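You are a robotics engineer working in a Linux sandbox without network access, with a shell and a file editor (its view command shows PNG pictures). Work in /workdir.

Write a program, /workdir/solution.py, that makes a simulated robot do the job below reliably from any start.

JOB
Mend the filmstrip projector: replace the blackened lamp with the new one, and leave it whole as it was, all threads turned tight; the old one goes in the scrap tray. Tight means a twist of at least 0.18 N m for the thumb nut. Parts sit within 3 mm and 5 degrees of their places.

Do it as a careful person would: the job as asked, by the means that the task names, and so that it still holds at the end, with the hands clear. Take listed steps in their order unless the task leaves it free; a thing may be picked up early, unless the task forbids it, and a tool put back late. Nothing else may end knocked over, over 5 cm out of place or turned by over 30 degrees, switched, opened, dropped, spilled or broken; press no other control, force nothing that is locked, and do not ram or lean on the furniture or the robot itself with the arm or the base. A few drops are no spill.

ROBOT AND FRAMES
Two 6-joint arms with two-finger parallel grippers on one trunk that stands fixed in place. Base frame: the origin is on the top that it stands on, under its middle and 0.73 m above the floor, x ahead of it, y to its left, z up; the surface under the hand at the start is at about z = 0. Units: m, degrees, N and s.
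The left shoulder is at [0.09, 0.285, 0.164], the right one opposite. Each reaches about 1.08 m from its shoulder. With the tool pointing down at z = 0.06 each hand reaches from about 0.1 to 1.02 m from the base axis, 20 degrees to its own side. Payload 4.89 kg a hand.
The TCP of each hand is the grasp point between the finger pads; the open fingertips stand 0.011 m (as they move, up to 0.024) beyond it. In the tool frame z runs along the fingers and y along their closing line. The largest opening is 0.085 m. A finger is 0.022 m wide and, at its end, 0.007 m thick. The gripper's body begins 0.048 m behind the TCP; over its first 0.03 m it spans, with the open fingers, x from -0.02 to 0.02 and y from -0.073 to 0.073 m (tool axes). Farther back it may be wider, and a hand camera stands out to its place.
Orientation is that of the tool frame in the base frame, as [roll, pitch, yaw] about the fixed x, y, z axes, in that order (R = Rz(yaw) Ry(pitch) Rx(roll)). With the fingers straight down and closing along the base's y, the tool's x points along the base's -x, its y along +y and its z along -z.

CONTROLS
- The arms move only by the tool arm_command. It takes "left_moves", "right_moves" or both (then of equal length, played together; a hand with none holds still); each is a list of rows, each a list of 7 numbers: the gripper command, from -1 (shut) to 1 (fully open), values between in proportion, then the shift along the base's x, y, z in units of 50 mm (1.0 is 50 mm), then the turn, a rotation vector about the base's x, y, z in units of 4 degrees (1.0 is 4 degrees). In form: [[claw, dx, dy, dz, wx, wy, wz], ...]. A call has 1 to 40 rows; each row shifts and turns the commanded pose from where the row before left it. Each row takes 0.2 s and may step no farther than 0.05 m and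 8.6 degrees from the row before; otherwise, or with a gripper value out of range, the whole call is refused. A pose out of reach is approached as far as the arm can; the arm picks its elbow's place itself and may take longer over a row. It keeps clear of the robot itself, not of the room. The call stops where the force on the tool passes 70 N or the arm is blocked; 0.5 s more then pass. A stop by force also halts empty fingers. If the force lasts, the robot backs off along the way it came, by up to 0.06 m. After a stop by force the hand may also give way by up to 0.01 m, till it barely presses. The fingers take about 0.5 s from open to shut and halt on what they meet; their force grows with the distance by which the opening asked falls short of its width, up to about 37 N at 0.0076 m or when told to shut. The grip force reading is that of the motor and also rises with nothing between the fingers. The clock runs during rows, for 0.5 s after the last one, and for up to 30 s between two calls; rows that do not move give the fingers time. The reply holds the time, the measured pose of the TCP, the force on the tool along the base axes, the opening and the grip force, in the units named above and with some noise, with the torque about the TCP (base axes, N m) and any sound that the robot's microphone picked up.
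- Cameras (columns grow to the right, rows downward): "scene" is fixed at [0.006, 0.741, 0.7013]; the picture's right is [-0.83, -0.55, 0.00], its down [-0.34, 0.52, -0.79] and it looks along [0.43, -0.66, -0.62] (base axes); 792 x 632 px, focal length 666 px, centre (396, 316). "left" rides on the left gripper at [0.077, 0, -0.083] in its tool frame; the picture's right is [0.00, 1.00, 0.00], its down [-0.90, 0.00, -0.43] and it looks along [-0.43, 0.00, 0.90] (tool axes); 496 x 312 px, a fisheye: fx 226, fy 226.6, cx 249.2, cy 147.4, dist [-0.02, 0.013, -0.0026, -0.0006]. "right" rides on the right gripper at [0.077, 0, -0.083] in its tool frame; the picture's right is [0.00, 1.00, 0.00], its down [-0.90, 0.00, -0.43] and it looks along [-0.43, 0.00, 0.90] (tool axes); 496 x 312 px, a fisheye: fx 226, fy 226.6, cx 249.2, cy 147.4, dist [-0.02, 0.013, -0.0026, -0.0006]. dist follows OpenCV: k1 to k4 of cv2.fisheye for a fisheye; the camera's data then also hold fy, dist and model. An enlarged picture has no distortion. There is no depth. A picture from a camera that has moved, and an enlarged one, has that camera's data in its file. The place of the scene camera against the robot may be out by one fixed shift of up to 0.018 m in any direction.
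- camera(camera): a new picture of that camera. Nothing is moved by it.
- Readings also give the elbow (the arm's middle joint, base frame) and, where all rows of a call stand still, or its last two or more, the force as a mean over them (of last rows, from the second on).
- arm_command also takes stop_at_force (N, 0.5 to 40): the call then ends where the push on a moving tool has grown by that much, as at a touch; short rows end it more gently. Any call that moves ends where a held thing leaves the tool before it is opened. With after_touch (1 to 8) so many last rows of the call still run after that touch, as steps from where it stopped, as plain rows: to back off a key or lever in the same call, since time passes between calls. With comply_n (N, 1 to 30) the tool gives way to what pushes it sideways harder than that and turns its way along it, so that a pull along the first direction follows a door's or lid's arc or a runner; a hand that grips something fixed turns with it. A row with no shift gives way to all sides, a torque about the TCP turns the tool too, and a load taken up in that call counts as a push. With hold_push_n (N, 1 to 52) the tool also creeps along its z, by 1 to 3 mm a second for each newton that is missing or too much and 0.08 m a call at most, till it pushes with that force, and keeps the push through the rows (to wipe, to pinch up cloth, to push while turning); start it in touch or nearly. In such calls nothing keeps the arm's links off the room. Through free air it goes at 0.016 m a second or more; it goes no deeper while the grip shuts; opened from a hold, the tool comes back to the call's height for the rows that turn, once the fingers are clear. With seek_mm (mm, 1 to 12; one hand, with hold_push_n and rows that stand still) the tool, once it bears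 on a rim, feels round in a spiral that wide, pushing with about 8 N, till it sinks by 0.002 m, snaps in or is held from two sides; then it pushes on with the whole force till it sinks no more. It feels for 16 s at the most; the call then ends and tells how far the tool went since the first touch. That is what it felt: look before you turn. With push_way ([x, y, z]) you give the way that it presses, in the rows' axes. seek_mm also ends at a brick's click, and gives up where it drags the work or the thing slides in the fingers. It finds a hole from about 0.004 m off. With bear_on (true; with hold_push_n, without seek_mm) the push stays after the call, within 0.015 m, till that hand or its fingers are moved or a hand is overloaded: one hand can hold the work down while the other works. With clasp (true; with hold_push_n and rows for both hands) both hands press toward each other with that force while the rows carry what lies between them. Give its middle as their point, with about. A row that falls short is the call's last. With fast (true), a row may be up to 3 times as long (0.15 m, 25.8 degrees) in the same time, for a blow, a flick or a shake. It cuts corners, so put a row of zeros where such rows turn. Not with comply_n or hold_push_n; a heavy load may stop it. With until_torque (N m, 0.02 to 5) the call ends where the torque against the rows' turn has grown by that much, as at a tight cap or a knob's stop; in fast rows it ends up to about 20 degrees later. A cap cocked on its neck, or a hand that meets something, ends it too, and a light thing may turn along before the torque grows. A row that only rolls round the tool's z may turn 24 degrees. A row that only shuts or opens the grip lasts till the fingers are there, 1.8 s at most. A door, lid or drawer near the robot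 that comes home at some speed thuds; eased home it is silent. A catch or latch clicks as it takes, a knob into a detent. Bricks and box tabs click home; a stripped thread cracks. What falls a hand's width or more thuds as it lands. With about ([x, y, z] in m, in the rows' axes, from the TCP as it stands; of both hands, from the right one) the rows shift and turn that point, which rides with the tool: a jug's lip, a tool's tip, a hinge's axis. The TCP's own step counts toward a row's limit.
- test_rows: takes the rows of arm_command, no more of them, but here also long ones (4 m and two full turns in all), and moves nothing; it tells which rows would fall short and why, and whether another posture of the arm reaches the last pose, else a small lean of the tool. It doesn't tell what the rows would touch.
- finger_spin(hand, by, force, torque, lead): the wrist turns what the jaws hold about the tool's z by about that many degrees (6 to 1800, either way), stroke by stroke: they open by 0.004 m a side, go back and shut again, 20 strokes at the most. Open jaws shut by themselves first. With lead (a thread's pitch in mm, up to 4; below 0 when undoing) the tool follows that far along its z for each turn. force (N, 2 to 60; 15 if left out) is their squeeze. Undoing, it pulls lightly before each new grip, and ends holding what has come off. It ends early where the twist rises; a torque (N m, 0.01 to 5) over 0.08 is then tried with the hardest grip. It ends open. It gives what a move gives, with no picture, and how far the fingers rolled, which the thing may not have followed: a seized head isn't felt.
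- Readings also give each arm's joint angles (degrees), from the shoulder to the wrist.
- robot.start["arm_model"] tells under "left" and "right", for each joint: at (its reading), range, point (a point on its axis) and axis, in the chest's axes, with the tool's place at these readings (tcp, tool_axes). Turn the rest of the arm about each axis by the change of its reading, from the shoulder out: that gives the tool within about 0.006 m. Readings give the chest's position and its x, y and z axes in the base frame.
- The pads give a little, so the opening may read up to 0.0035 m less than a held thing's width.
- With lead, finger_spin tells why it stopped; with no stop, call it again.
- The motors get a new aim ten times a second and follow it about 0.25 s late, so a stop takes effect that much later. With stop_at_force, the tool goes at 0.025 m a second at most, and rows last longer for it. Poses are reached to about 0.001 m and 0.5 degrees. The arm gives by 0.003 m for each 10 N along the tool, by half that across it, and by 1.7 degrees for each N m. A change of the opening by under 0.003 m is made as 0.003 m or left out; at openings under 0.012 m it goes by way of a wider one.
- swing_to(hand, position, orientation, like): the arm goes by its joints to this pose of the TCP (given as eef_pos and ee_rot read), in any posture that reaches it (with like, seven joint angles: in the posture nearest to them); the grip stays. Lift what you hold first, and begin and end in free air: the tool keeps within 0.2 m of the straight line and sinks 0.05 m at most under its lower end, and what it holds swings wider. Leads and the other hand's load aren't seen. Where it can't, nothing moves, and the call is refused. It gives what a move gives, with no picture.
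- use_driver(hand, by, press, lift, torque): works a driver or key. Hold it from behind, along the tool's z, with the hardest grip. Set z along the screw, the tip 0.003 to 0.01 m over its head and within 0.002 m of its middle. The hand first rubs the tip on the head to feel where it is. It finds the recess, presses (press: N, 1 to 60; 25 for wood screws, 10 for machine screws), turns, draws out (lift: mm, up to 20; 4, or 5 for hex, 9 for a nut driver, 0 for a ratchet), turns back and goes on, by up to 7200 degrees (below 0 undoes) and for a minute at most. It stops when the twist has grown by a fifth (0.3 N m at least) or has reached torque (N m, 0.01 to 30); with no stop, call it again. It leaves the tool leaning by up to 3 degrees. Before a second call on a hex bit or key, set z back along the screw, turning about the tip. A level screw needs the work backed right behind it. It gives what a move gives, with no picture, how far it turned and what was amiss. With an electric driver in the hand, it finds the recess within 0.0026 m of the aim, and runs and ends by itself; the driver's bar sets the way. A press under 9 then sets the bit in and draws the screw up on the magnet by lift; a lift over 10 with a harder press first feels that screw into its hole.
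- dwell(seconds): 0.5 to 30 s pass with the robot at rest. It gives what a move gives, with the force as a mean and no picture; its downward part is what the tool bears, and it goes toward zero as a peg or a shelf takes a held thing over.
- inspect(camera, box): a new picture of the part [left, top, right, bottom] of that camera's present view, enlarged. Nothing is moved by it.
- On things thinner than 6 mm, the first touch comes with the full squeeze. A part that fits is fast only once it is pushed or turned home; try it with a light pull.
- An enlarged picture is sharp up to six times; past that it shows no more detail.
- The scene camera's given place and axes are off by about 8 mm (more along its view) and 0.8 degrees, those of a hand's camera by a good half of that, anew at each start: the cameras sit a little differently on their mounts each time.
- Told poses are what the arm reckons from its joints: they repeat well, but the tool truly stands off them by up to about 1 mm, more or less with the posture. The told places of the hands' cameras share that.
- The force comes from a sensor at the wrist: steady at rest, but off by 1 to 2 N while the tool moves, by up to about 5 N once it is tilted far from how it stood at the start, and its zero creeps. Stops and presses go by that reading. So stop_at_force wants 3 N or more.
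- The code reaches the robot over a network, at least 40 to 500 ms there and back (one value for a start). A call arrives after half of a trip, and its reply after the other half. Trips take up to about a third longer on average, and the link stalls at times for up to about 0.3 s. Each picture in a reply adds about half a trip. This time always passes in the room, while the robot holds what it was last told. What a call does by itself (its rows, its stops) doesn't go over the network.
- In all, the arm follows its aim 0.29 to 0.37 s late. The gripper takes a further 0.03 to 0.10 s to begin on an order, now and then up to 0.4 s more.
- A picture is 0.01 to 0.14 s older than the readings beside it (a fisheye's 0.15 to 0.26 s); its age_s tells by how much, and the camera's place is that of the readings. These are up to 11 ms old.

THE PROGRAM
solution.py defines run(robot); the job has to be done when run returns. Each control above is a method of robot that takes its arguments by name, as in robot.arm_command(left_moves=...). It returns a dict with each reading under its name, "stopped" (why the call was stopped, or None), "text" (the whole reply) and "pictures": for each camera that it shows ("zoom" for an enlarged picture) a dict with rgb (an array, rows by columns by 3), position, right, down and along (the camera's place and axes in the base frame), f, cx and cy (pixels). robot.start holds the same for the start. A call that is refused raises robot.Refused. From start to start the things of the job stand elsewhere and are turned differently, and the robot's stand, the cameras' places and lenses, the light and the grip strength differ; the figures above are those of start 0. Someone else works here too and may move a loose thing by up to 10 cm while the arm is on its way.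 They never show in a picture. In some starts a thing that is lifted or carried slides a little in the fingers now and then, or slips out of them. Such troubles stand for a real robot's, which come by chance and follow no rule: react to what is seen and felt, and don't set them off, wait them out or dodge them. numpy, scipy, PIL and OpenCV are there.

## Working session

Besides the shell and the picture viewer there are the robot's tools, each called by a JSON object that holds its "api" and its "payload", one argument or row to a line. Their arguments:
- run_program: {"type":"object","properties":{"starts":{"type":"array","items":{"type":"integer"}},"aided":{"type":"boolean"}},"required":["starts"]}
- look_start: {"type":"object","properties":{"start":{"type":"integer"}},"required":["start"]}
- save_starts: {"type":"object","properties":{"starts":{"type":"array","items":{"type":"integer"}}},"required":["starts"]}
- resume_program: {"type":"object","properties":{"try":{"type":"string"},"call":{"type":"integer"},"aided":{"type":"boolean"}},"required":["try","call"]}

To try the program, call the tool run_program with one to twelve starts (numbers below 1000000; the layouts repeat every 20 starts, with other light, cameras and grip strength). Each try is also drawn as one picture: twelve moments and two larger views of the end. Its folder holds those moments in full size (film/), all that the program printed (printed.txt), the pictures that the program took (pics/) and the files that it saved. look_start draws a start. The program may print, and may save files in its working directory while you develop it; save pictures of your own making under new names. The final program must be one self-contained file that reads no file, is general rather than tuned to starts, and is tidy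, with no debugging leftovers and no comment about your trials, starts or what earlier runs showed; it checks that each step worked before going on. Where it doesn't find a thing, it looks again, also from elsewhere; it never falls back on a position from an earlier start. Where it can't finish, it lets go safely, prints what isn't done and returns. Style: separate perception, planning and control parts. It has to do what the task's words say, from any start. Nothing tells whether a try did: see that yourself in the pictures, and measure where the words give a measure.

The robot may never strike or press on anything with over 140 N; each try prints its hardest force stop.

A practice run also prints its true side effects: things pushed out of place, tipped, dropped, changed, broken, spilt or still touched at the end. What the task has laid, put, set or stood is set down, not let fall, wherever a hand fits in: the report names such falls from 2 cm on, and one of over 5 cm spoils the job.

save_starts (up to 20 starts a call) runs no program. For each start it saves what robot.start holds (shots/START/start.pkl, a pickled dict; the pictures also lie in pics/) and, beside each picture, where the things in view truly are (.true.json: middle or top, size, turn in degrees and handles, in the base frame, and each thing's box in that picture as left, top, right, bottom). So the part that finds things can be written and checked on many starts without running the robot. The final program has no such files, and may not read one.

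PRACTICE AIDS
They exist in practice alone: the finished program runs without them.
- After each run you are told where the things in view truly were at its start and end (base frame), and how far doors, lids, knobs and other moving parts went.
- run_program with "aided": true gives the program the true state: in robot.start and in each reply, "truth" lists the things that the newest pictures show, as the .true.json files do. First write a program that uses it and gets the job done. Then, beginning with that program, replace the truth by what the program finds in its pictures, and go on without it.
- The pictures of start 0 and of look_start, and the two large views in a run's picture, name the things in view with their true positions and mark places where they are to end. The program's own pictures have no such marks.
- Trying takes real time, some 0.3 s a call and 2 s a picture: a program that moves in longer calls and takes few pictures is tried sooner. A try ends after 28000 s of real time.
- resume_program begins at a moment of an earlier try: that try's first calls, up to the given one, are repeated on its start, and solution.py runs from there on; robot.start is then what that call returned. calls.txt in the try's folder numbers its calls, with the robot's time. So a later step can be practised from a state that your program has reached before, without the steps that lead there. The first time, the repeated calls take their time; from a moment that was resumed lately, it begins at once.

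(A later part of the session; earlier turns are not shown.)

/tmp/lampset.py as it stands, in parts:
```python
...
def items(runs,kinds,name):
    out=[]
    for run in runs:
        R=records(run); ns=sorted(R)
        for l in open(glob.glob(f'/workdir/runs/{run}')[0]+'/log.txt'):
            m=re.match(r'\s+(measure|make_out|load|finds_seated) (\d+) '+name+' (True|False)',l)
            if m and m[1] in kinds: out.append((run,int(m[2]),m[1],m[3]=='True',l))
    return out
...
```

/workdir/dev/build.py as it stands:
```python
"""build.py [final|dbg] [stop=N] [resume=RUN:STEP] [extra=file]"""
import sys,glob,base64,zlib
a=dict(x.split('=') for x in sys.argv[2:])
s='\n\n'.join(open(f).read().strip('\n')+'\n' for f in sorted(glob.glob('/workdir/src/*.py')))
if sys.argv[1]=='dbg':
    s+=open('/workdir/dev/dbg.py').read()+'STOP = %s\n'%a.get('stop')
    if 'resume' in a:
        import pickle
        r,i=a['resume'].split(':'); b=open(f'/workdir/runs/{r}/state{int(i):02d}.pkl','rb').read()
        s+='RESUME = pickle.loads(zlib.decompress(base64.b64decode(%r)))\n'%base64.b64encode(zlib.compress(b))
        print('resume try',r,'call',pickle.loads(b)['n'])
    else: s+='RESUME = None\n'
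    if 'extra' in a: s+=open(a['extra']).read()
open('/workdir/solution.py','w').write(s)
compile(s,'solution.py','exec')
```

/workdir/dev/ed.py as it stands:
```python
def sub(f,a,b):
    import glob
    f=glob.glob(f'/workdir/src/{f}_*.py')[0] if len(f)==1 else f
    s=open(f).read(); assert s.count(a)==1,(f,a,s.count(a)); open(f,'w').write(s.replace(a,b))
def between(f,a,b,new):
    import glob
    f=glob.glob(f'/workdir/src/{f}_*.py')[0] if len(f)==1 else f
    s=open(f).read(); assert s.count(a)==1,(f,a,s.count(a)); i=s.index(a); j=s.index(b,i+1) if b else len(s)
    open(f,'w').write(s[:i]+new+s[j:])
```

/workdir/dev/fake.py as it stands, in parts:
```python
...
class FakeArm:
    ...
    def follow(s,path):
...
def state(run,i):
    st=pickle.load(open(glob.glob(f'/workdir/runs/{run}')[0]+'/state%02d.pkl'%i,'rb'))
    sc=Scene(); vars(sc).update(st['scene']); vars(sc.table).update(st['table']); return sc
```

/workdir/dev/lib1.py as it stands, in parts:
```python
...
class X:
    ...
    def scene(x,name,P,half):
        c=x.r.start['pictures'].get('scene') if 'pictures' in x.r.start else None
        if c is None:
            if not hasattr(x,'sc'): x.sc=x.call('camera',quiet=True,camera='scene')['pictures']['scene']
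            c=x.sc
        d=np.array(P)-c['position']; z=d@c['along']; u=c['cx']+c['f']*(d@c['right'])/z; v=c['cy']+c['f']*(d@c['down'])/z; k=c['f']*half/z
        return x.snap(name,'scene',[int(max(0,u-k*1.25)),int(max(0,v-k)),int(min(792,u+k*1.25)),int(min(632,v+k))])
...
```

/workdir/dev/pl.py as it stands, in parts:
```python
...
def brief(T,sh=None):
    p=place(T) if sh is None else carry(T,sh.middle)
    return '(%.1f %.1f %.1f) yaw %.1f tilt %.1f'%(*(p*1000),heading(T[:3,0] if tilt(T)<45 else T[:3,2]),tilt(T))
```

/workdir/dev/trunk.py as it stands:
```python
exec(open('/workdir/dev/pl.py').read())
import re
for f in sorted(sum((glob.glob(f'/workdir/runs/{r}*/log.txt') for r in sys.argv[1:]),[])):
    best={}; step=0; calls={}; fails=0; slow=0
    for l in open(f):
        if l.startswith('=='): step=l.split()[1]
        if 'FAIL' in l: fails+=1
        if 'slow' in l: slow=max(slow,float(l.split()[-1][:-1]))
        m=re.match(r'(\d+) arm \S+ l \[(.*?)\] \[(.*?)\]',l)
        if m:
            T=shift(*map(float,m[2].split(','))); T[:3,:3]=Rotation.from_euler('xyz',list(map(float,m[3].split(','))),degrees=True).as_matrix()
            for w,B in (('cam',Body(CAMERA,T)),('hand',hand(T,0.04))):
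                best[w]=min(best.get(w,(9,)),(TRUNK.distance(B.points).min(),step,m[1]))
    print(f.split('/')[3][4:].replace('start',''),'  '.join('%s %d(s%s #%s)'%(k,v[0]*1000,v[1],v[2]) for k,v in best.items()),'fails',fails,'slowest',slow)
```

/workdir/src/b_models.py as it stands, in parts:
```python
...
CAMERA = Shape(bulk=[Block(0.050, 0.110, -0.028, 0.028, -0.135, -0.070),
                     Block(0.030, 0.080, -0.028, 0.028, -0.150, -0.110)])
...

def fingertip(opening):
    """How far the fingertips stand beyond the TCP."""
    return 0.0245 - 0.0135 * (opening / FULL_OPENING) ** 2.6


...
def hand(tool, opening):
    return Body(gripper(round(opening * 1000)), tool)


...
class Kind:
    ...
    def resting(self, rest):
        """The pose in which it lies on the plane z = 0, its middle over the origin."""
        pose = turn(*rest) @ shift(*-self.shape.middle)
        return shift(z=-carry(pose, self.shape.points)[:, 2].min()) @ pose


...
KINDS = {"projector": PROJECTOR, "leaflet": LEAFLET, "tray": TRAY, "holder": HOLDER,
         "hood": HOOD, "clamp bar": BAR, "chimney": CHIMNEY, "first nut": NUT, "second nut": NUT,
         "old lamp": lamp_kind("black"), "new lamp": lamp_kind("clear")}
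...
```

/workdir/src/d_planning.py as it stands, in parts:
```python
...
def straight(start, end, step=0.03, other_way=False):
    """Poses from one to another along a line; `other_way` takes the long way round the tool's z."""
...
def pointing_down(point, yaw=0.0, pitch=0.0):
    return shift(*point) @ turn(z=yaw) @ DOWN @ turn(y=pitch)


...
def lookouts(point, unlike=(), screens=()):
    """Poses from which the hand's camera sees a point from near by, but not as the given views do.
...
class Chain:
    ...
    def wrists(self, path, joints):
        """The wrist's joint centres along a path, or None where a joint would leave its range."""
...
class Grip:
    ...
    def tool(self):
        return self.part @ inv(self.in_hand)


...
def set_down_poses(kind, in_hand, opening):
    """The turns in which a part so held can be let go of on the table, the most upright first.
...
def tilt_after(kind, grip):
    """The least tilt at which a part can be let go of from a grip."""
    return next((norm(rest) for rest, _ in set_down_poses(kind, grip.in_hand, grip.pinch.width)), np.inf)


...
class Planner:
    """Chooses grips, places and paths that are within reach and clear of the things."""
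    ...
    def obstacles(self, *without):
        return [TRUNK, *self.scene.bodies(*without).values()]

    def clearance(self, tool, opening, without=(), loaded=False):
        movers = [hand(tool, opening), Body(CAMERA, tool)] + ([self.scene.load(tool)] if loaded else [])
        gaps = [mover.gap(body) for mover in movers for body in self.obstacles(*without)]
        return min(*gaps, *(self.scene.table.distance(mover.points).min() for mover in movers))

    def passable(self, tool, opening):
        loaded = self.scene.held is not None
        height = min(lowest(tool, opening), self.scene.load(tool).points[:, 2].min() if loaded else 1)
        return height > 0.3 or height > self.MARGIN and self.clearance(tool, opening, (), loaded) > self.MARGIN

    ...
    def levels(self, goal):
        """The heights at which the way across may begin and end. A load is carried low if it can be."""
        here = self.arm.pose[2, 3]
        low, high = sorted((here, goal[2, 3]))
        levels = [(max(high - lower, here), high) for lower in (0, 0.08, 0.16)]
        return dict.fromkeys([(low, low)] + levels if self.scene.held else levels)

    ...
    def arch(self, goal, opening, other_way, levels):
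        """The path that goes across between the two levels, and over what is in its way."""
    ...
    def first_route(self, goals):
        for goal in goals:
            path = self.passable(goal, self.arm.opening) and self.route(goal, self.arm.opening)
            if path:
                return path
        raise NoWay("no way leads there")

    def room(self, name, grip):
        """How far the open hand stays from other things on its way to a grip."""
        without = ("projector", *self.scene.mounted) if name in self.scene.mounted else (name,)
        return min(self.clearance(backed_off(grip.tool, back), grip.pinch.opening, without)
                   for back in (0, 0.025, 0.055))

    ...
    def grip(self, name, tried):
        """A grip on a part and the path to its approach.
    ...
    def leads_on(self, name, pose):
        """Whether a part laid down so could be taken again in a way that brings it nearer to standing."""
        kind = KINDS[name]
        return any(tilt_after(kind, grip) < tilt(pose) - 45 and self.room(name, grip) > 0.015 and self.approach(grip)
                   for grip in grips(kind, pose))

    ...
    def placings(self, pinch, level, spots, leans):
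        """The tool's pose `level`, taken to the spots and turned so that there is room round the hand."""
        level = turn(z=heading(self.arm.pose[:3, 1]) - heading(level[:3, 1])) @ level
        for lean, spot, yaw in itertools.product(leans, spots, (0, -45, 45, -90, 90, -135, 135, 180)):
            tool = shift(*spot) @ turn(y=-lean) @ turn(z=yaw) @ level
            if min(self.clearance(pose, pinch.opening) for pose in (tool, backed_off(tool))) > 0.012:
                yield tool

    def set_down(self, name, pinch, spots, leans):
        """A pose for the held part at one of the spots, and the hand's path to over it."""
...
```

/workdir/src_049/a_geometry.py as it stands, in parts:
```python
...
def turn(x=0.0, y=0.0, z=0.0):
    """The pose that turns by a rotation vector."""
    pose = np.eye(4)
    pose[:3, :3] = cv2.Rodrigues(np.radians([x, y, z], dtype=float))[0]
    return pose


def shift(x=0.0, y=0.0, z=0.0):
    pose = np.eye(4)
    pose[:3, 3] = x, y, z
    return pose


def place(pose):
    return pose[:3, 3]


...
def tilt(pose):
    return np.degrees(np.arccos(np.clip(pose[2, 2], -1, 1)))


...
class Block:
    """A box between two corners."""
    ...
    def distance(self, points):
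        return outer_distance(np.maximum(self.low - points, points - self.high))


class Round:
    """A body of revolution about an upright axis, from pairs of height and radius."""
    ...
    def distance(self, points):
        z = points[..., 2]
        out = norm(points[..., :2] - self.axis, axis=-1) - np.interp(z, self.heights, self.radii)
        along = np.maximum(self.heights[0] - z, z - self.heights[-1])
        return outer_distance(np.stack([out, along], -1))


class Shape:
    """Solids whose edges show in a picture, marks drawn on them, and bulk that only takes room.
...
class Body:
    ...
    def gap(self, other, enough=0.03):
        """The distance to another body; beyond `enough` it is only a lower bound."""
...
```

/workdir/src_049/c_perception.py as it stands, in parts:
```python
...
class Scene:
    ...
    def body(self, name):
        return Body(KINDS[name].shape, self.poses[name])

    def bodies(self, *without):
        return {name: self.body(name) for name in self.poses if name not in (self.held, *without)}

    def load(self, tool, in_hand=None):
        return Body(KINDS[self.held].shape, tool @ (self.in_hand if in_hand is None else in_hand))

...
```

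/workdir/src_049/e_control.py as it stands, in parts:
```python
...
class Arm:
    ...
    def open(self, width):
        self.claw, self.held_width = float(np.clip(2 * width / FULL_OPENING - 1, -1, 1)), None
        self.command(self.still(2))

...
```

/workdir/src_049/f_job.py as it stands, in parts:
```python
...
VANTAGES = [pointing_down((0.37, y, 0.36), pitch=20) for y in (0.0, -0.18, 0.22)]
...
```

{"api": "run_program", "payload": {
  "starts": [5000,5001,5002,5003,5004,5005,5006,5007,5008,5009]
}}

```text
start 5000: the program ran to its end; ended at 166 s after 104 calls; force stops 0; side effects: none; picture: runs/050_start5000/film.png
truly, at the start (base frame, m): filmstrip projector middle [0.33, 0.065, 0.075], turned -90.0 degrees; lamp hood middle [0.33, 0.12, 0.082], turned -90.0 degrees; new lamp middle [0.183, -0.203, 0.013], turned 166.0 degrees; thumb nut middle [0.288, 0.12, 0.141], turned -90.0 degrees; thumb nut middle [0.372, 0.12, 0.141], turned -90.0 degrees; scrap tray top [0.42, -0.152, 0.004], turned -117.0 degrees; projector leaflet middle [0.556, 0.167, 0.133], turned -94.0 degrees; scrap tray middle [0.42, -0.152, 0.011], turned -117.0 degrees; lamp holder middle [0.268, -0.16, 0.011], turned -83.0 degrees
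truly, at the end (base frame, m): filmstrip projector middle [0.33, 0.065, 0.075], turned -90.0 degrees; lamp hood middle [0.33, 0.12, 0.082], turned -90.0 degrees; new lamp middle [0.216, -0.072, 0.031], turned 153.0 degrees; thumb nut middle [0.288, 0.12, 0.141], turned -90.0 degrees; thumb nut middle [0.372, 0.12, 0.141], turned -90.0 degrees; scrap tray top [0.42, -0.152, 0.004], turned -117.0 degrees; lamp holder middle [0.268, -0.16, 0.011], turned -83.0 degrees; scrap tray middle [0.42, -0.152, 0.011], turned -117.0 degrees; yellow shirt middle [0.317, -0.379, 0.024], its own corners (two of the hem, then the upper outer ends) [[0.221, -0.366, 0.005], [0.403, -0.291, 0.003], [0.36, -0.354, 0.008], [0.323, -0.434, 0.003]], the middle of its top edge [0.293, -0.313, 0.001], 20% lying open; projector leaflet middle [0.556, 0.167, 0.133], turned -94.0 degrees
The lamp is replaced and the projector is whole again.

start 5001: the program ran to its end; ended at 124 s after 73 calls; force stops 0; side effects: none; picture: runs/050_start5001/film.png
truly, at the start (base frame, m): filmstrip projector middle [0.33, 0.065, 0.075], turned -90.0 degrees; lamp hood middle [0.33, 0.12, 0.082], turned -90.0 degrees; new lamp middle [0.325, -0.218, 0.023], turned 70.0 degrees; thumb nut middle [0.288, 0.12, 0.141], turned -90.0 degrees; thumb nut middle [0.372, 0.12, 0.141], turned -90.0 degrees; scrap tray top [0.458, -0.215, 0.004], turned -72.0 degrees; projector leaflet middle [0.567, 0.131, 0.133], turned -86.0 degrees; scrap tray middle [0.458, -0.215, 0.011], turned -72.0 degrees; lamp holder middle [0.304, -0.192, 0.011], turned -110.0 degrees; checked cloth middle [0.329, 0.577, 0.022], its own corners [[0.297, 0.488, 0.001], [0.413, 0.552, 0.001], [0.427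, 0.58, 0.001], [0.192, 0.629, 0.001]], 28% lying open
truly, at the end (base frame, m): filmstrip projector middle [0.33, 0.065, 0.075], turned -90.0 degrees; lamp hood middle [0.33, 0.12, 0.082], turned -90.0 degrees; new lamp middle [0.232, -0.079, 0.031], turned -45.0 degrees; thumb nut middle [0.288, 0.12, 0.141], turned -90.0 degrees; thumb nut middle [0.372, 0.12, 0.141], turned -90.0 degrees; scrap tray top [0.458, -0.215, 0.004], turned -72.0 degrees; lamp holder middle [0.304, -0.192, 0.011], turned -110.0 degrees; scrap tray middle [0.458, -0.215, 0.011], turned -72.0 degrees; yellow shirt middle [0.317, -0.379, 0.024], its own corners (two of the hem, then the upper outer ends) [[0.221, -0.366, 0.005], [0.403, -0.291, 0.003], [0.36, -0.354, 0.008], [0.323, -0.434, 0.003]], the middle of its top edge [0.293, -0.313, 0.001], 20% lying open; projector leaflet middle [0.567, 0.131, 0.133], turned -86.0 degrees
The lamp is replaced and the projector is whole again.

start 5002: the program ran to its end; ended at 155 s after 103 calls; force stops 0; side effects: none; picture: runs/050_start5002/film.png
truly, at the start (base frame, m): filmstrip projector middle [0.33, 0.065, 0.075], turned -90.0 degrees; lamp hood middle [0.33, 0.12, 0.082], turned -90.0 degrees; new lamp middle [0.292, -0.143, 0.023], turned 153.0 degrees; thumb nut middle [0.288, 0.12, 0.141], turned -90.0 degrees; thumb nut middle [0.372, 0.12, 0.141], turned -90.0 degrees; scrap tray top [0.44, -0.173, 0.004], turned -61.0 degrees; projector leaflet middle [0.576, 0.149, 0.133], turned -98.0 degrees; scrap tray middle [0.44, -0.173, 0.011], turned -61.0 degrees; lamp holder middle [0.294, -0.185, 0.011], turned -113.0 degrees; checked cloth middle [0.33, 0.577, 0.022], its own corners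 [[0.297, 0.488, 0.001], [0.413, 0.552, 0.001], [0.428, 0.579, 0.001], [0.192, 0.629, 0.001]], 28% lying open
truly, at the end (base frame, m): filmstrip projector middle [0.33, 0.065, 0.075], turned -90.0 degrees; lamp hood middle [0.33, 0.12, 0.082], turned -90.0 degrees; new lamp middle [0.208, -0.047, 0.031], turned 79.0 degrees; thumb nut middle [0.288, 0.12, 0.141], turned -90.0 degrees; thumb nut middle [0.372, 0.12, 0.141], turned -90.0 degrees; scrap tray top [0.44, -0.173, 0.004], turned -61.0 degrees; lamp holder middle [0.294, -0.185, 0.011], turned -113.0 degrees; scrap tray middle [0.44, -0.173, 0.011], turned -61.0 degrees; projector leaflet middle [0.576, 0.149, 0.133], turned -98.0 degrees; yellow shirt middle [0.317, -0.379, 0.024], its own corners (two of the hem, then the upper outer ends) [[0.221, -0.366, 0.005], [0.403, -0.291, 0.003], [0.36, -0.355, 0.008], [0.323, -0.434, 0.003]], the middle of its top edge [0.293, -0.313, 0.001], 20% lying open
The lamp is replaced and the projector is whole again.

start 5003: the program ran to its end; ended at 163 s after 102 calls; force stops 0; side effects: none; picture: runs/050_start5003/film.png
truly, at the start (base frame, m): filmstrip projector middle [0.33, 0.065, 0.075], turned -90.0 degrees; lamp hood middle [0.33, 0.12, 0.082], turned -90.0 degrees; new lamp middle [0.25, -0.127, 0.013], turned -33.0 degrees; thumb nut middle [0.288, 0.12, 0.141], turned -90.0 degrees; thumb nut middle [0.372, 0.12, 0.141], turned -90.0 degrees; scrap tray top [0.435, -0.162, 0.004], turned -91.0 degrees; projector leaflet middle [0.568, 0.138, 0.133], turned -82.0 degrees; scrap tray middle [0.435, -0.162, 0.011], turned -91.0 degrees; lamp holder middle [0.296, -0.216, 0.011], turned -87.0 degrees
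truly, at the end (base frame, m): filmstrip projector middle [0.33, 0.065, 0.075], turned -90.0 degrees; lamp hood middle [0.33, 0.12, 0.082], turned -90.0 degrees; new lamp middle [0.209, -0.024, 0.031], turned -165.0 degrees; thumb nut middle [0.288, 0.12, 0.141], turned -90.0 degrees; thumb nut middle [0.372, 0.12, 0.141], turned -90.0 degrees; scrap tray top [0.435, -0.162, 0.004], turned -91.0 degrees; lamp holder middle [0.296, -0.216, 0.011], turned -87.0 degrees; scrap tray middle [0.435, -0.162, 0.011], turned -91.0 degrees; yellow shirt middle [0.317, -0.379, 0.024], its own corners (two of the hem, then the upper outer ends) [[0.221, -0.366, 0.005], [0.403, -0.291, 0.003], [0.36, -0.354, 0.008], [0.323, -0.434, 0.003]], the middle of its top edge [0.293, -0.313, 0.001], 20% lying open; projector leaflet middle [0.568, 0.138, 0.133], turned -82.0 degrees
The lamp is replaced and the projector is whole again.

start 5004: the program ran to its end; ended at 192 s after 121 calls; force stops 0; side effects: none; picture: runs/050_start5004/film.png
truly, at the start (base frame, m): filmstrip projector middle [0.33, 0.065, 0.075], turned -90.0 degrees; lamp hood middle [0.33, 0.12, 0.082], turned -90.0 degrees; new lamp middle [0.236, -0.184, 0.015], turned -132.0 degrees; thumb nut middle [0.288, 0.12, 0.141], turned -90.0 degrees; thumb nut middle [0.372, 0.12, 0.141], turned -90.0 degrees; scrap tray top [0.418, -0.198, 0.004], turned -89.0 degrees; projector leaflet middle [0.598, 0.038, 0.133], turned -91.0 degrees; scrap tray middle [0.418, -0.198, 0.011], turned -89.0 degrees; lamp holder middle [0.302, -0.198, 0.011], turned -69.0 degrees; checked cloth middle [0.33, 0.577, 0.022], its own corners [[0.297, 0.488, 0.001], [0.413, 0.552, 0.001], [0.428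, 0.579, 0.001], [0.192, 0.629, 0.001]], 28% lying open
truly, at the end (base frame, m): filmstrip projector middle [0.33, 0.065, 0.075], turned -90.0 degrees; lamp hood middle [0.33, 0.12, 0.082], turned -90.0 degrees; new lamp middle [0.207, -0.031, 0.031], turned -73.0 degrees; thumb nut middle [0.288, 0.12, 0.141], turned -90.0 degrees; thumb nut middle [0.372, 0.12, 0.141], turned -90.0 degrees; scrap tray top [0.418, -0.198, 0.004], turned -89.0 degrees; lamp holder middle [0.302, -0.198, 0.011], turned -69.0 degrees; scrap tray middle [0.418, -0.198, 0.011], turned -89.0 degrees; yellow shirt middle [0.317, -0.379, 0.024], its own corners (two of the hem, then the upper outer ends) [[0.221, -0.366, 0.005], [0.403, -0.291, 0.003], [0.36, -0.355, 0.008], [0.323, -0.434, 0.003]], the middle of its top edge [0.293, -0.313, 0.001], 20% lying open; projector leaflet middle [0.598, 0.038, 0.133], turned -91.0 degrees
The lamp is replaced and the projector is whole again.

start 5005: the program ran to its end; ended at 178 s after 104 calls; force stops 0; side effects: none; picture: runs/050_start5005/film.png
truly, at the start (base frame, m): filmstrip projector middle [0.33, 0.065, 0.075], turned -90.0 degrees; lamp hood middle [0.33, 0.12, 0.082], turned -90.0 degrees; new lamp middle [0.252, -0.188, 0.023], turned 113.0 degrees; thumb nut middle [0.288, 0.12, 0.141], turned -90.0 degrees; thumb nut middle [0.372, 0.12, 0.141], turned -90.0 degrees; scrap tray top [0.392, -0.207, 0.004], turned -101.0 degrees; scrap tray middle [0.392, -0.207, 0.011], turned -101.0 degrees; projector leaflet middle [0.559, 0.129, 0.133], turned -97.0 degrees; checked cloth middle [0.329, 0.577, 0.022], its own corners [[0.297, 0.488, 0.001], [0.413, 0.552, 0.001], [0.427, 0.58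, 0.001], [0.192, 0.629, 0.001]], 28% lying open; lamp holder middle [0.27, -0.161, 0.011], turned -93.0 degrees; yellow shirt middle [0.317, -0.379, 0.024], its own corners (two of the hem, then the upper outer ends) [[0.221, -0.366, 0.005], [0.403, -0.291, 0.003], [0.36, -0.354, 0.008], [0.323, -0.434, 0.003]], the middle of its top edge [0.293, -0.313, 0.001], 20% lying open
truly, at the end (base frame, m): filmstrip projector middle [0.33, 0.065, 0.075], turned -90.0 degrees; lamp hood middle [0.33, 0.12, 0.082], turned -90.0 degrees; new lamp middle [0.216, -0.064, 0.031], turned -35.0 degrees; thumb nut middle [0.288, 0.12, 0.141], turned -90.0 degrees; thumb nut middle [0.372, 0.12, 0.141], turned -90.0 degrees; scrap tray top [0.392, -0.207, 0.004], turned -101.0 degrees; lamp holder middle [0.27, -0.161, 0.011], turned -93.0 degrees; scrap tray middle [0.392, -0.207, 0.011], turned -101.0 degrees; yellow shirt middle [0.317, -0.379, 0.024], its own corners (two of the hem, then the upper outer ends) [[0.221, -0.366, 0.005], [0.403, -0.291, 0.003], [0.36, -0.354, 0.008], [0.323, -0.434, 0.003]], the middle of its top edge [0.293, -0.313, 0.001], 20% lying open; projector leaflet middle [0.559, 0.129, 0.133], turned -97.0 degrees
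The lamp is replaced and the projector is whole again.

start 5006: the program ran to its end; ended at 174 s after 106 calls; force stops 0; side effects: none; picture: runs/050_start5006/film.png
truly, at the start (base frame, m): filmstrip projector middle [0.33, 0.065, 0.075], turned -90.0 degrees; lamp hood middle [0.33, 0.12, 0.082], turned -90.0 degrees; new lamp middle [0.225, -0.22, 0.015], turned -124.0 degrees; thumb nut middle [0.288, 0.12, 0.141], turned -90.0 degrees; thumb nut middle [0.372, 0.12, 0.141], turned -90.0 degrees; scrap tray top [0.439, -0.163, 0.004], turned -77.0 degrees; projector leaflet middle [0.561, 0.155, 0.133], turned -85.0 degrees; scrap tray middle [0.439, -0.163, 0.011], turned -77.0 degrees; lamp holder middle [0.286, -0.206, 0.011], turned -101.0 degrees; checked cloth middle [0.329, 0.577, 0.022], its own corners [[0.297, 0.488, 0.001], [0.413, 0.552, 0.001], [0.427, 0.58, 0.001], [0.192, 0.629, 0.001]], 28% lying open
truly, at the end (base frame, m): filmstrip projector middle [0.33, 0.065, 0.075], turned -90.0 degrees; lamp hood middle [0.33, 0.12, 0.082], turned -90.0 degrees; new lamp middle [0.209, -0.048, 0.031], turned 29.0 degrees; thumb nut middle [0.288, 0.12, 0.141], turned -90.0 degrees; thumb nut middle [0.372, 0.12, 0.141], turned -90.0 degrees; scrap tray top [0.439, -0.163, 0.004], turned -77.0 degrees; lamp holder middle [0.286, -0.206, 0.011], turned -101.0 degrees; scrap tray middle [0.439, -0.163, 0.011], turned -77.0 degrees; projector leaflet middle [0.561, 0.155, 0.133], turned -85.0 degrees; yellow shirt middle [0.317, -0.379, 0.024], its own corners (two of the hem, then the upper outer ends) [[0.221, -0.366, 0.005], [0.403, -0.291, 0.003], [0.36, -0.354, 0.008], [0.323, -0.434, 0.003]], the middle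 of its top edge [0.293, -0.313, 0.001], 20% lying open
The lamp is replaced and the projector is whole again.

start 5007: the program ran to its end; ended at 183 s after 106 calls; force stops 0; side effects: none; picture: runs/050_start5007/film.png
truly, at the start (base frame, m): filmstrip projector middle [0.33, 0.065, 0.075], turned -90.0 degrees; lamp hood middle [0.33, 0.12, 0.082], turned -90.0 degrees; new lamp middle [0.369, -0.212, 0.012], turned 145.0 degrees; thumb nut middle [0.288, 0.12, 0.141], turned -90.0 degrees; thumb nut middle [0.372, 0.12, 0.141], turned -90.0 degrees; scrap tray top [0.438, -0.202, 0.004], turned -115.0 degrees; projector leaflet middle [0.555, 0.16, 0.133], turned -91.0 degrees; scrap tray middle [0.438, -0.202, 0.011], turned -115.0 degrees; lamp holder middle [0.277, -0.194, 0.011], turned -110.0 degrees; yellow shirt middle [0.317, -0.379, 0.024], its own corners (two of the hem, then the upper outer ends) [[0.221, -0.366, 0.005], [0.403, -0.291, 0.003], [0.36, -0.354, 0.008], [0.323, -0.434, 0.003]], the middle of its top edge [0.293, -0.313, 0.001], 20% lying open
truly, at the end (base frame, m): filmstrip projector middle [0.33, 0.065, 0.075], turned -90.0 degrees; lamp hood middle [0.33, 0.12, 0.082], turned -90.0 degrees; new lamp middle [0.208, -0.048, 0.031], turned 85.0 degrees; thumb nut middle [0.288, 0.12, 0.141], turned -90.0 degrees; thumb nut middle [0.372, 0.12, 0.141], turned -90.0 degrees; scrap tray top [0.438, -0.202, 0.004], turned -115.0 degrees; lamp holder middle [0.277, -0.194, 0.011], turned -110.0 degrees; scrap tray middle [0.438, -0.202, 0.011], turned -115.0 degrees; yellow shirt middle [0.317, -0.379, 0.024], its own corners (two of the hem, then the upper outer ends) [[0.221, -0.366, 0.005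], [0.403, -0.291, 0.003], [0.36, -0.354, 0.008], [0.323, -0.434, 0.003]], the middle of its top edge [0.293, -0.313, 0.001], 20% lying open; projector leaflet middle [0.555, 0.16, 0.133], turned -91.0 degrees
The lamp is replaced and the projector is whole again.

start 5008: the program ran to its end; ended at 170 s after 104 calls; force stops 0; side effects: none; picture: runs/050_start5008/film.png
truly, at the start (base frame, m): filmstrip projector middle [0.33, 0.065, 0.075], turned -90.0 degrees; lamp hood middle [0.33, 0.12, 0.082], turned -90.0 degrees; new lamp middle [0.317, -0.152, 0.022], turned -144.0 degrees; thumb nut middle [0.288, 0.12, 0.141], turned -90.0 degrees; thumb nut middle [0.372, 0.12, 0.141], turned -90.0 degrees; scrap tray top [0.431, -0.226, 0.004], turned -90.0 degrees; projector leaflet middle [0.563, 0.108, 0.133], turned -91.0 degrees; scrap tray middle [0.431, -0.226, 0.011], turned -90.0 degrees; lamp holder middle [0.281, -0.184, 0.011], turned -91.0 degrees; checked cloth middle [0.329, 0.577, 0.022], its own corners [[0.297, 0.488, 0.001], [0.413, 0.552, 0.001], [0.427, 0.58, 0.001], [0.192, 0.629, 0.001]], 28% lying open
truly, at the end (base frame, m): filmstrip projector middle [0.33, 0.065, 0.075], turned -90.0 degrees; lamp hood middle [0.33, 0.12, 0.082], turned -90.0 degrees; new lamp middle [0.216, -0.072, 0.031], turned -69.0 degrees; thumb nut middle [0.288, 0.12, 0.141], turned -90.0 degrees; thumb nut middle [0.372, 0.12, 0.141], turned -90.0 degrees; scrap tray top [0.431, -0.226, 0.004], turned -90.0 degrees; lamp holder middle [0.281, -0.184, 0.011], turned -91.0 degrees; scrap tray middle [0.431, -0.226, 0.011], turned -90.0 degrees; yellow shirt middle [0.317, -0.379, 0.024], its own corners (two of the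 hem, then the upper outer ends) [[0.221, -0.366, 0.005], [0.403, -0.291, 0.003], [0.36, -0.354, 0.008], [0.323, -0.434, 0.003]], the middle of its top edge [0.293, -0.313, 0.001], 20% lying open; projector leaflet middle [0.563, 0.108, 0.133], turned -91.0 degrees
The lamp is replaced and the projector is whole again.

start 5009: the program ran to its end; ended at 167 s after 104 calls; force stops 0; side effects: none; picture: runs/050_start5009/film.png
truly, at the start (base frame, m): filmstrip projector middle [0.33, 0.065, 0.075], turned -90.0 degrees; lamp hood middle [0.33, 0.12, 0.082], turned -90.0 degrees; new lamp middle [0.321, -0.161, 0.023], turned -37.0 degrees; thumb nut middle [0.288, 0.12, 0.141], turned -90.0 degrees; thumb nut middle [0.372, 0.12, 0.141], turned -90.0 degrees; scrap tray top [0.453, -0.178, 0.004], turned -69.0 degrees; projector leaflet middle [0.556, 0.126, 0.133], turned -93.0 degrees; scrap tray middle [0.453, -0.178, 0.011], turned -69.0 degrees; lamp holder middle [0.292, -0.187, 0.011], turned -77.0 degrees
truly, at the end (base frame, m): filmstrip projector middle [0.33, 0.065, 0.075], turned -90.0 degrees; lamp hood middle [0.33, 0.12, 0.082], turned -90.0 degrees; new lamp middle [0.232, -0.08, 0.031], turned 75.0 degrees; thumb nut middle [0.288, 0.12, 0.141], turned -90.0 degrees; thumb nut middle [0.372, 0.12, 0.141], turned -90.0 degrees; scrap tray top [0.453, -0.178, 0.004], turned -69.0 degrees; lamp holder middle [0.292, -0.187, 0.011], turned -77.0 degrees; scrap tray middle [0.453, -0.178, 0.011], turned -69.0 degrees; projector leaflet middle [0.556, 0.126, 0.133], turned -93.0 degrees; yellow shirt middle [0.317, -0.379, 0.024], its own corners (two of the hem, then the upper outer ends) [[0.221, -0.366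, 0.005], [0.403, -0.291, 0.003], [0.36, -0.355, 0.008], [0.323, -0.434, 0.003]], the middle of its top edge [0.293, -0.313, 0.001], 20% lying open
The lamp is replaced and the projector is whole again.
```

```bash
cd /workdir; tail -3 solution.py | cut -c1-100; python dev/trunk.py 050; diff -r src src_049
```

```text
PLAN = {}
STOP = 4
RESUME = None
5000 cam 32(s4 #74)  hand 14(s4 #69) fails 0 slowest 5.4
5001 cam 55(s3 #37)  hand 94(s3 #41) fails 0 slowest 0
5002 cam 63(s4 #62)  hand 31(s4 #102) fails 0 slowest 2.2
5003 cam 33(s4 #59)  hand 35(s4 #87) fails 0 slowest 1.5
5004 cam 18(s3 #55)  hand 19(s4 #105) fails 0 slowest 1.9
5005 cam 19(s3 #37)  hand 19(s4 #89) fails 0 slowest 3.2
5006 cam 51(s3 #41)  hand 19(s3 #37) fails 0 slowest 3.4
5007 cam 22(s4 #98)  hand 25(s4 #105) fails 0 slowest 2.6
5008 cam 39(s4 #87)  hand 46(s4 #91) fails 0 slowest 5.4
5009 cam 62(s4 #82)  hand 37(s4 #71) fails 0 slowest 4.2
diff -r src/b_models.py src_049/b_models.py
11,16d10
< # What the hand and its camera have to keep off on the robot: the mast's foot, its bracket and its pole, which leans
< # back, and the shoulder of the parked right arm.
< TRUNK = Body(Shape(bulk=[Round((0, 0.055), (0.085, 0.055)), Block(-0.12, 0.08, -0.028, 0.028, 0, 0.125),
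<                          *(Round((z, 0.025), (z + 0.04, 0.025), x=0.24 * (0.12 - z)) for z in np.arange(0.12, 0.3, 0.04)),
<                          Round(*((z, 0.062) for z in np.linspace(0.1, 0.3, 5)), x=0.105, y=-0.29)]), np.eye(4))
< 
diff -r src/d_planning.py src_049/d_planning.py
191,193d190
<     def obstacles(self, *without):
<         return [TRUNK, *self.scene.bodies(*without).values()]
< 
196c193
<         gaps = [mover.gap(body) for mover in movers for body in self.obstacles(*without)]
---
>         gaps = [mover.gap(body) for mover in movers for body in self.scene.bodies(*without).values()]
208c205
<         gaps = [wrists[:, 2], *(body.distance(wrists) for body in self.obstacles())]
---
>         gaps = [wrists[:, 2], *(body.distance(wrists) for body in self.scene.bodies().values())]
```

```bash
cd /workdir; nproc; cat > dev/nearmast.py <<'E'
exec(open('/workdir/dev/fake.py').read())
from multiprocessing import Pool
FULL=TRUNK; FAR=Body(TRUNK.shape,shift(-5))
def one(job):
    global TRUNK
    name,rest,yaw,x,y=job; out=[]
    for TRUNK in (FAR,FULL):
        sc=state('048*4002',16 if 'nut' in name else 11); arm=FakeArm(2); pl=Planner(arm,sc)
        arm.follow(straight(arm.pose,VANTAGES[0])); sc.mounted.discard(name)
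        sc.poses[name]=shift(x,y)@turn(z=yaw)@KINDS[name].resting(rest)
        r=''
        try:
            looks=[t for t in lookouts(sc.body(name).middle) if pl.passable(t,0.04)]
            g,path=pl.grip(name,[]); r='g'
            arm.follow(path+straight(path[-1],g.tool)+straight(g.tool,shift(z=.03)@g.tool))
            if tilt(sc.poses[name])>10:
                sc.held=name; sc.in_hand=g.in_hand
                goal,path=pl.set_down(name,g.pinch,pl.spots(name),(0,)); r='%d'%round(tilt(goal))
        except Hemmed: r='HEM'
        except Failure: r='NOSET'
        out.append((r,len(looks)))
    return job,out
if __name__=='__main__':
    spots=[(0.11,0.0),(0.14,0.01),(0.17,0.0),(0.12,0.08),(0.12,-0.08),(0.16,0.08),(0.17,-0.13),(0.16,-0.2)]
    cases=[('first nut',(0,0),0),('first nut',(0,180),0),('first nut',(0,90),0),('first nut',(0,90),90),('first nut',(0,90),180),
           *(('new lamp',(0,90),a) for a in (0,90,180,270))]
    with Pool(min(os.cpu_count(),6)) as p: res=p.map(one,[(*c,*s) for c in cases for s in spots],1)
    print(' '*26,*('%-13s'%('%.2f,%.2f'%s) for s in spots))
    for i,c in enumerate(cases):
        print('%-26s'%('%s %s %s'%c),*('%-13s'%('%s>%s(%d)'%(o[0][0],o[1][0],o[1][1])) for _,o in res[i*len(spots):(i+1)*len(spots)]))
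E
OMP_NUM_THREADS=1 timeout 560 python dev/nearmast.py
```

```text
2
                           0.11,0.00     0.14,0.01     0.17,0.00     0.12,0.08     0.12,-0.08    0.16,0.08     0.17,-0.13    0.16,-0.20   
first nut (0, 0) 0         g>g(20)       g>g(27)       g>g(34)       g>g(31)       g>g(25)       g>g(34)       g>g(24)       g>g(12)      
first nut (0, 180) 0       90>90(20)     90>90(27)     90>90(34)     90>90(31)     90>90(25)     90>90(34)     90>90(24)     90>90(12)    
first nut (0, 90) 0        15>15(24)     90>90(29)     90>90(34)     90>90(31)     15>15(25)     90>90(34)     0>0(24)       0>0(12)      
first nut (0, 90) 90       15>HEM(24)    15>15(29)     15>15(34)     90>90(31)     15>90(25)     15>15(34)     0>0(24)       15>15(12)    
first nut (0, 90) 180      0>90(24)      0>90(29)      0>90(34)      0>90(31)      0>90(25)      0>90(34)      0>90(24)      0>90(12)     
new lamp (0, 90) 0         0>0(24)       90>90(29)     90>90(34)     90>90(31)     0>0(25)       90>90(34)     0>0(24)       0>0(12)      
new lamp (0, 90) 90        90>90(24)     90>90(29)     0>0(34)       90>90(31)     0>90(25)      90>90(34)     0>0(24)       90>90(12)    
new lamp (0, 90) 180       0>90(24)      0>90(29)      0>90(34)      0>90(31)      0>90(25)      0>90(34)      0>90(24)      0>NOSET(12)  
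new lamp (0, 90) 270       0>90(24)      0>90(29)      0>0(34)       0>90(31)      0>90(25)      0>0(34)       0>90(24)      90>90(12)    
```

```bash
cd /workdir; cat > /tmp/q.py <<'E'
exec(open('/workdir/dev/fake.py').read())
name='new lamp'
sc=state('048*4002',11); arm=FakeArm(2); pl=Planner(arm,sc)
arm.follow(straight(arm.pose,VANTAGES[0])); sc.mounted.discard(name)
sc.poses[name]=shift(.16,-.2)@turn(z=180)@KINDS[name].resting((0,90))
print({k:brief(v) for k,v in sc.poses.items()})
g,path=pl.grip(name,[]); print(g.pinch,brief(g.tool),g.tool[:3,2],g.tool[:3,0],tilt_after(KINDS[name],g), pl.room(name,g))
arm.follow(path+straight(path[-1],g.tool)+straight(g.tool,shift(z=.03)@g.tool)); print(np.round(arm.joints))
sc.held=name; sc.in_hand=g.in_hand
spots=pl.spots(name); print(np.round(spots,2)[:,:2].tolist())
for rest,level in set_down_poses(KINDS[name],g.in_hand,g.pinch.width):
    P=list(itertools.islice(pl.placings(g.pinch,level,spots,(0,)),120))
    lo=[t for t in P if pl.leads_on(name,t@g.in_hand)] if norm(rest) else P
    print(rest,len(P),len(lo))
    for t in lo[:6]:
        goal=shift(z=.025)@t
        for ow in (False,True):
            for lv in pl.levels(goal):
                path=pl.arch(goal,g.pinch.width,ow,lv); w=pl.chain.wrists(path,arm.joints)
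                print('  ',brief(t),ow,np.round(lv,2),'top %.2f'%max(p[2,3] for p in path),None if w is None else (round(TRUNK.distance(w).min(),3),w[TRUNK.distance(w).argmin()]))
E
python /tmp/q.py
```

```text
{'old lamp': '(440.2 -173.1 4.4) yaw -3.3 tilt 0.2', 'chimney': '(296.5 216.1 0.2) yaw -4.5 tilt 0.1', 'second nut': '(208.4 135.9 0.0) yaw -16.9 tilt 0.1', 'hood': '(384.0 407.5 0.3) yaw 0.7 tilt 0.4', 'first nut': '(216.3 56.2 0.0) yaw 32.3 tilt 0.2', 'clamp bar': '(360.7 296.1 0.1) yaw 45.8 tilt 0.2', 'projector': '(329.0 119.9 0.2) yaw 0.6 tilt 0.1', 'leaflet': '(473.9 157.7 0.9) yaw -7.0 tilt 26.8', 'tray': '(440.1 -173.0 0.3) yaw 119.0 tilt 0.0', 'holder': '(294.1 -185.1 -0.3) yaw 67.1 tilt 0.0', 'new lamp': '(191.0 -200.0 12.5) yaw 180.0 tilt 90.0'}
Pinch(height=0.041, depth=0.009, width=0.0245, opening=0.039, way=None, asides=(0,)) (161.7 -200.0 27.3) yaw 180.0 tilt 130.0 [-0.766   0.     -0.6428] [-0.6428 -0.      0.766 ] 90.0 0.011586227681070552
[54. 39.  0. 86. 90. 52. 41.]
[[0.23, -0.08], [0.21, -0.04], [0.18, -0.07], [0.34, -0.1], [0.2, -0.11], [0.18, -0.01], [0.14, -0.09], [0.39, 0.22], [0.13, 0.14], [0.14, 0.1], [0.42, 0.26], [0.09, 0.14], [0.5, 0.46], [0.46, 0.5], [0.46, 0.54], [0.5, 0.53]]
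(0, -90) 31 2
   (176.0 -9.7 27.2) yaw 90.0 tilt 130.0 False [0.05 0.05] top 0.32 (np.float64(0.101), array([ 0.1642, -0.1382,  0.2879]))
   (176.0 -9.7 27.2) yaw 90.0 tilt 130.0 False [0.06 0.06] top 0.32 (np.float64(0.101), array([ 0.1642, -0.1382,  0.293 ]))
   (176.0 -9.7 27.2) yaw 90.0 tilt 130.0 True [0.05 0.05] top 0.32 None
   (176.0 -9.7 27.2) yaw 90.0 tilt 130.0 True [0.06 0.06] top 0.32 None
   (176.0 -6.3 27.2) yaw -90.0 tilt 130.0 False [0.05 0.05] top 0.32 (np.float64(0.122), array([0.1854, 0.0829, 0.1544]))
   (176.0 -6.3 27.2) yaw -90.0 tilt 130.0 False [0.06 0.06] top 0.32 (np.float64(0.122), array([0.1854, 0.0829, 0.1535]))
   (176.0 -6.3 27.2) yaw -90.0 tilt 130.0 True [0.05 0.05] top 0.32 None
   (176.0 -6.3 27.2) yaw -90.0 tilt 130.0 True [0.06 0.06] top 0.32 None
```

```bash
cd /workdir; python - <<'E'
exec(open('/workdir/dev/ed.py').read())
between('b','# What the hand and its camera have to keep off','\n\ndef fingertip','''# What the hand and its camera have to keep off on the robot: the mast's foot, its bracket and its pole, which leans
# back, and the shoulder of the parked right arm.
TRUNK = Body(Shape(bulk=[Round((0, 0.055), (0.085, 0.055)), Block(-0.12, 0.08, -0.028, 0.028, 0, 0.125),
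                         *(Round((z, 0.025), (z + 0.04, 0.025), x=0.03 - z / 4) for z in np.arange(0.12, 0.3, 0.04)),
                         Round(*((z, 0.062) for z in np.linspace(0, 0.3, 7)), x=0.105, y=-0.29)]), np.eye(4))
''')
between('d','    def obstacles(self','    def passable','''    def clearance(self, tool, opening, without=(), loaded=False):
        """How far the hand stays from the things; 0 if it all but meets the robot's trunk."""
        movers = [hand(tool, opening), Body(CAMERA, tool)] + ([self.scene.load(tool)] if loaded else [])
        if min(mover.gap(TRUNK) for mover in movers) < 0.005:
            return 0.0
        gaps = [mover.gap(body) for mover in movers for body in self.scene.bodies(*without).values()]
        return min(*gaps, *(self.scene.table.distance(mover.points).min() for mover in movers))

''')
sub('d',"for body in self.obstacles())]","for body in (TRUNK, *self.scene.bodies().values()))]")
E
diff -r src src_049; awk 'length>120' src/*
cat > dev/nearmast2.py <<'E'
exec(open('/workdir/dev/fake.py').read())
from multiprocessing import Pool
FULL=TRUNK; FAR=Body(TRUNK.shape,shift(-5))
def one(job):
    global TRUNK
    name,step,rest,yaw,x,y=job; out=[]
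    for TRUNK in (FAR,FULL):
        sc=state('048*4002',step); arm=FakeArm(2); pl=Planner(arm,sc); sc.mounted.discard(name)
        arm.follow(straight(arm.pose,VANTAGES[0]))
        sc.poses[name]=shift(x,y)@turn(z=yaw)@KINDS[name].resting(rest); r=''; top=0
        try:
            for n in range(5):
                if tilt(sc.poses[name])<20: r+='%d'%n; break
                g,path=pl.grip(name,[])
                arm.follow(path+straight(path[-1],g.tool)+straight(g.tool,shift(z=.03)@g.tool))
                sc.held=name; sc.in_hand=g.in_hand
                try: goal,path=pl.set_down(name,g.pinch,pl.spots(name),(0,))
                except Failure:
                    r+='r'; arm.follow(pl.first_route(VANTAGES)); goal,path=pl.set_down(name,g.pinch,pl.spots(name),(0,))
                top=max(top,*(p[2,3] for p in path))
                arm.follow(path); sc.poses[name]=goal; sc.held=None
                arm.follow(pl.first_route([pointing_down(place(goal)*(1,1,0)+(0,0,.3),pitch=15),*VANTAGES]))
                arm.follow(pl.first_route(lookouts(sc.body(name).middle)))
            else: r+='LOOP'
        except Hemmed: r+='HEM'
        except Failure: r+='NO'
        out.append(r+('^' if top>.25 else ''))
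    return job,out
if __name__=='__main__':
    spots=[(0.14,0.01),(0.12,-0.09),(0.17,-0.13),(0.16,-0.2),(0.21,-0.24)]
    cases=[*(('new lamp',4,(0,90),a) for a in range(0,360,45)),*(('new lamp',11,(0,90),a) for a in (90,180,270)),*(('first nut',16,(0,90),a) for a in (90,180))]
    with Pool(2) as p: res=p.map(one,[(*c,*s) for c in cases for s in spots],1)
    print(' '*26,*('%-12s'%('%.2f,%.2f'%s) for s in spots))
    for i,c in enumerate(cases):
        print('%-26s'%('%s %s %s %s'%c),*('%-12s'%('%s>%s'%tuple(o)) for _,o in res[i*len(spots):(i+1)*len(spots)]))
E
time OMP_NUM_THREADS=1 timeout 570 python dev/nearmast2.py
```

```text
diff -r src/b_models.py src_049/b_models.py
11,16d10
< # What the hand and its camera have to keep off on the robot: the mast's foot, its bracket and its pole, which leans
< # back, and the shoulder of the parked right arm.
< TRUNK = Body(Shape(bulk=[Round((0, 0.055), (0.085, 0.055)), Block(-0.12, 0.08, -0.028, 0.028, 0, 0.125),
<                          *(Round((z, 0.025), (z + 0.04, 0.025), x=0.03 - z / 4) for z in np.arange(0.12, 0.3, 0.04)),
<                          Round(*((z, 0.062) for z in np.linspace(0, 0.3, 7)), x=0.105, y=-0.29)]), np.eye(4))
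< 
diff -r src/d_planning.py src_049/d_planning.py
192d191
<         """How far the hand stays from the things; 0 if it all but meets the robot's trunk."""
194,195d192
<         if min(mover.gap(TRUNK) for mover in movers) < 0.005:
<             return 0.0
208c205
<         gaps = [wrists[:, 2], *(body.distance(wrists) for body in (TRUNK, *self.scene.bodies().values()))]
---
>         gaps = [wrists[:, 2], *(body.distance(wrists) for body in self.scene.bodies().values())]
                           0.14,0.01    0.12,-0.09   0.17,-0.13   0.16,-0.20   0.21,-0.24  
new lamp 4 (0, 90) 0       2>2          1>1          1>1          1>1          1>1         
new lamp 4 (0, 90) 45      2>2          1>1          2>2          1>1          1>1         
new lamp 4 (0, 90) 90      2>2          1>2          1>1          2>2          2>2         
new lamp 4 (0, 90) 135     1>2          1>2          1>2          1>2          1>2         
new lamp 4 (0, 90) 180     1>2          1>2          1>2          1>2          1>2         
new lamp 4 (0, 90) 225     1>2          1>1          1>2          2>2          1>2         
new lamp 4 (0, 90) 270     1>2          1>2          1>2          2>2          2>2         
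new lamp 4 (0, 90) 315     1>1          1>1^         1>1          1>2          2>2         
new lamp 11 (0, 90) 90     2>2          1>2          1>1          2>2          1>1         
new lamp 11 (0, 90) 180    1>2          1>2          1>2          1>rNO        1>2         
new lamp 11 (0, 90) 270    1>2          1>2          1>2          2>2          2>2         
first nut 16 (0, 90) 90    1>HEM        1>2          1>1          1>1          1>HEM       
first nut 16 (0, 90) 180   1>2          1>2          1>2          1>2          1>2         
real	2m50.916s
user	5m36.753s
sys	0m0.306s
```

```bash
cd /workdir; python dev/build.py final; cp solution.py dev/final_051.py; wc -l solution.py; python dev/unused.py; python -m pyflakes solution.py 2>&1 | head; awk 'length>120' solution.py | wc -l; grep -n -i 'truth\|open(\|pickle\|debug\|start [0-9]\|trial' solution.py | grep -v 'arm.open(\|def open' ; head -5 runs/049*4012/calls.txt | cut -c1-250
```

```text
1998 solution.py
unused ['run', '_']
undefined set()
python3.13: No module named pyflakes
0
635:            scores = np.array([self.score(trial, shifts) - 0.1 * norm(shifts, axis=1) for trial in poses])
662:    def pose_at(trial):
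663:        return about(pivot, nudge(trial)) @ body.pose
665:    def pixels_at(trial):
666:        pose = pose_at(trial)
1 1.5 s arm_command
2 4.4 s arm_command
3 5.7 s arm_command
4 5.8 s test_rows
5 9.6 s arm_command
```

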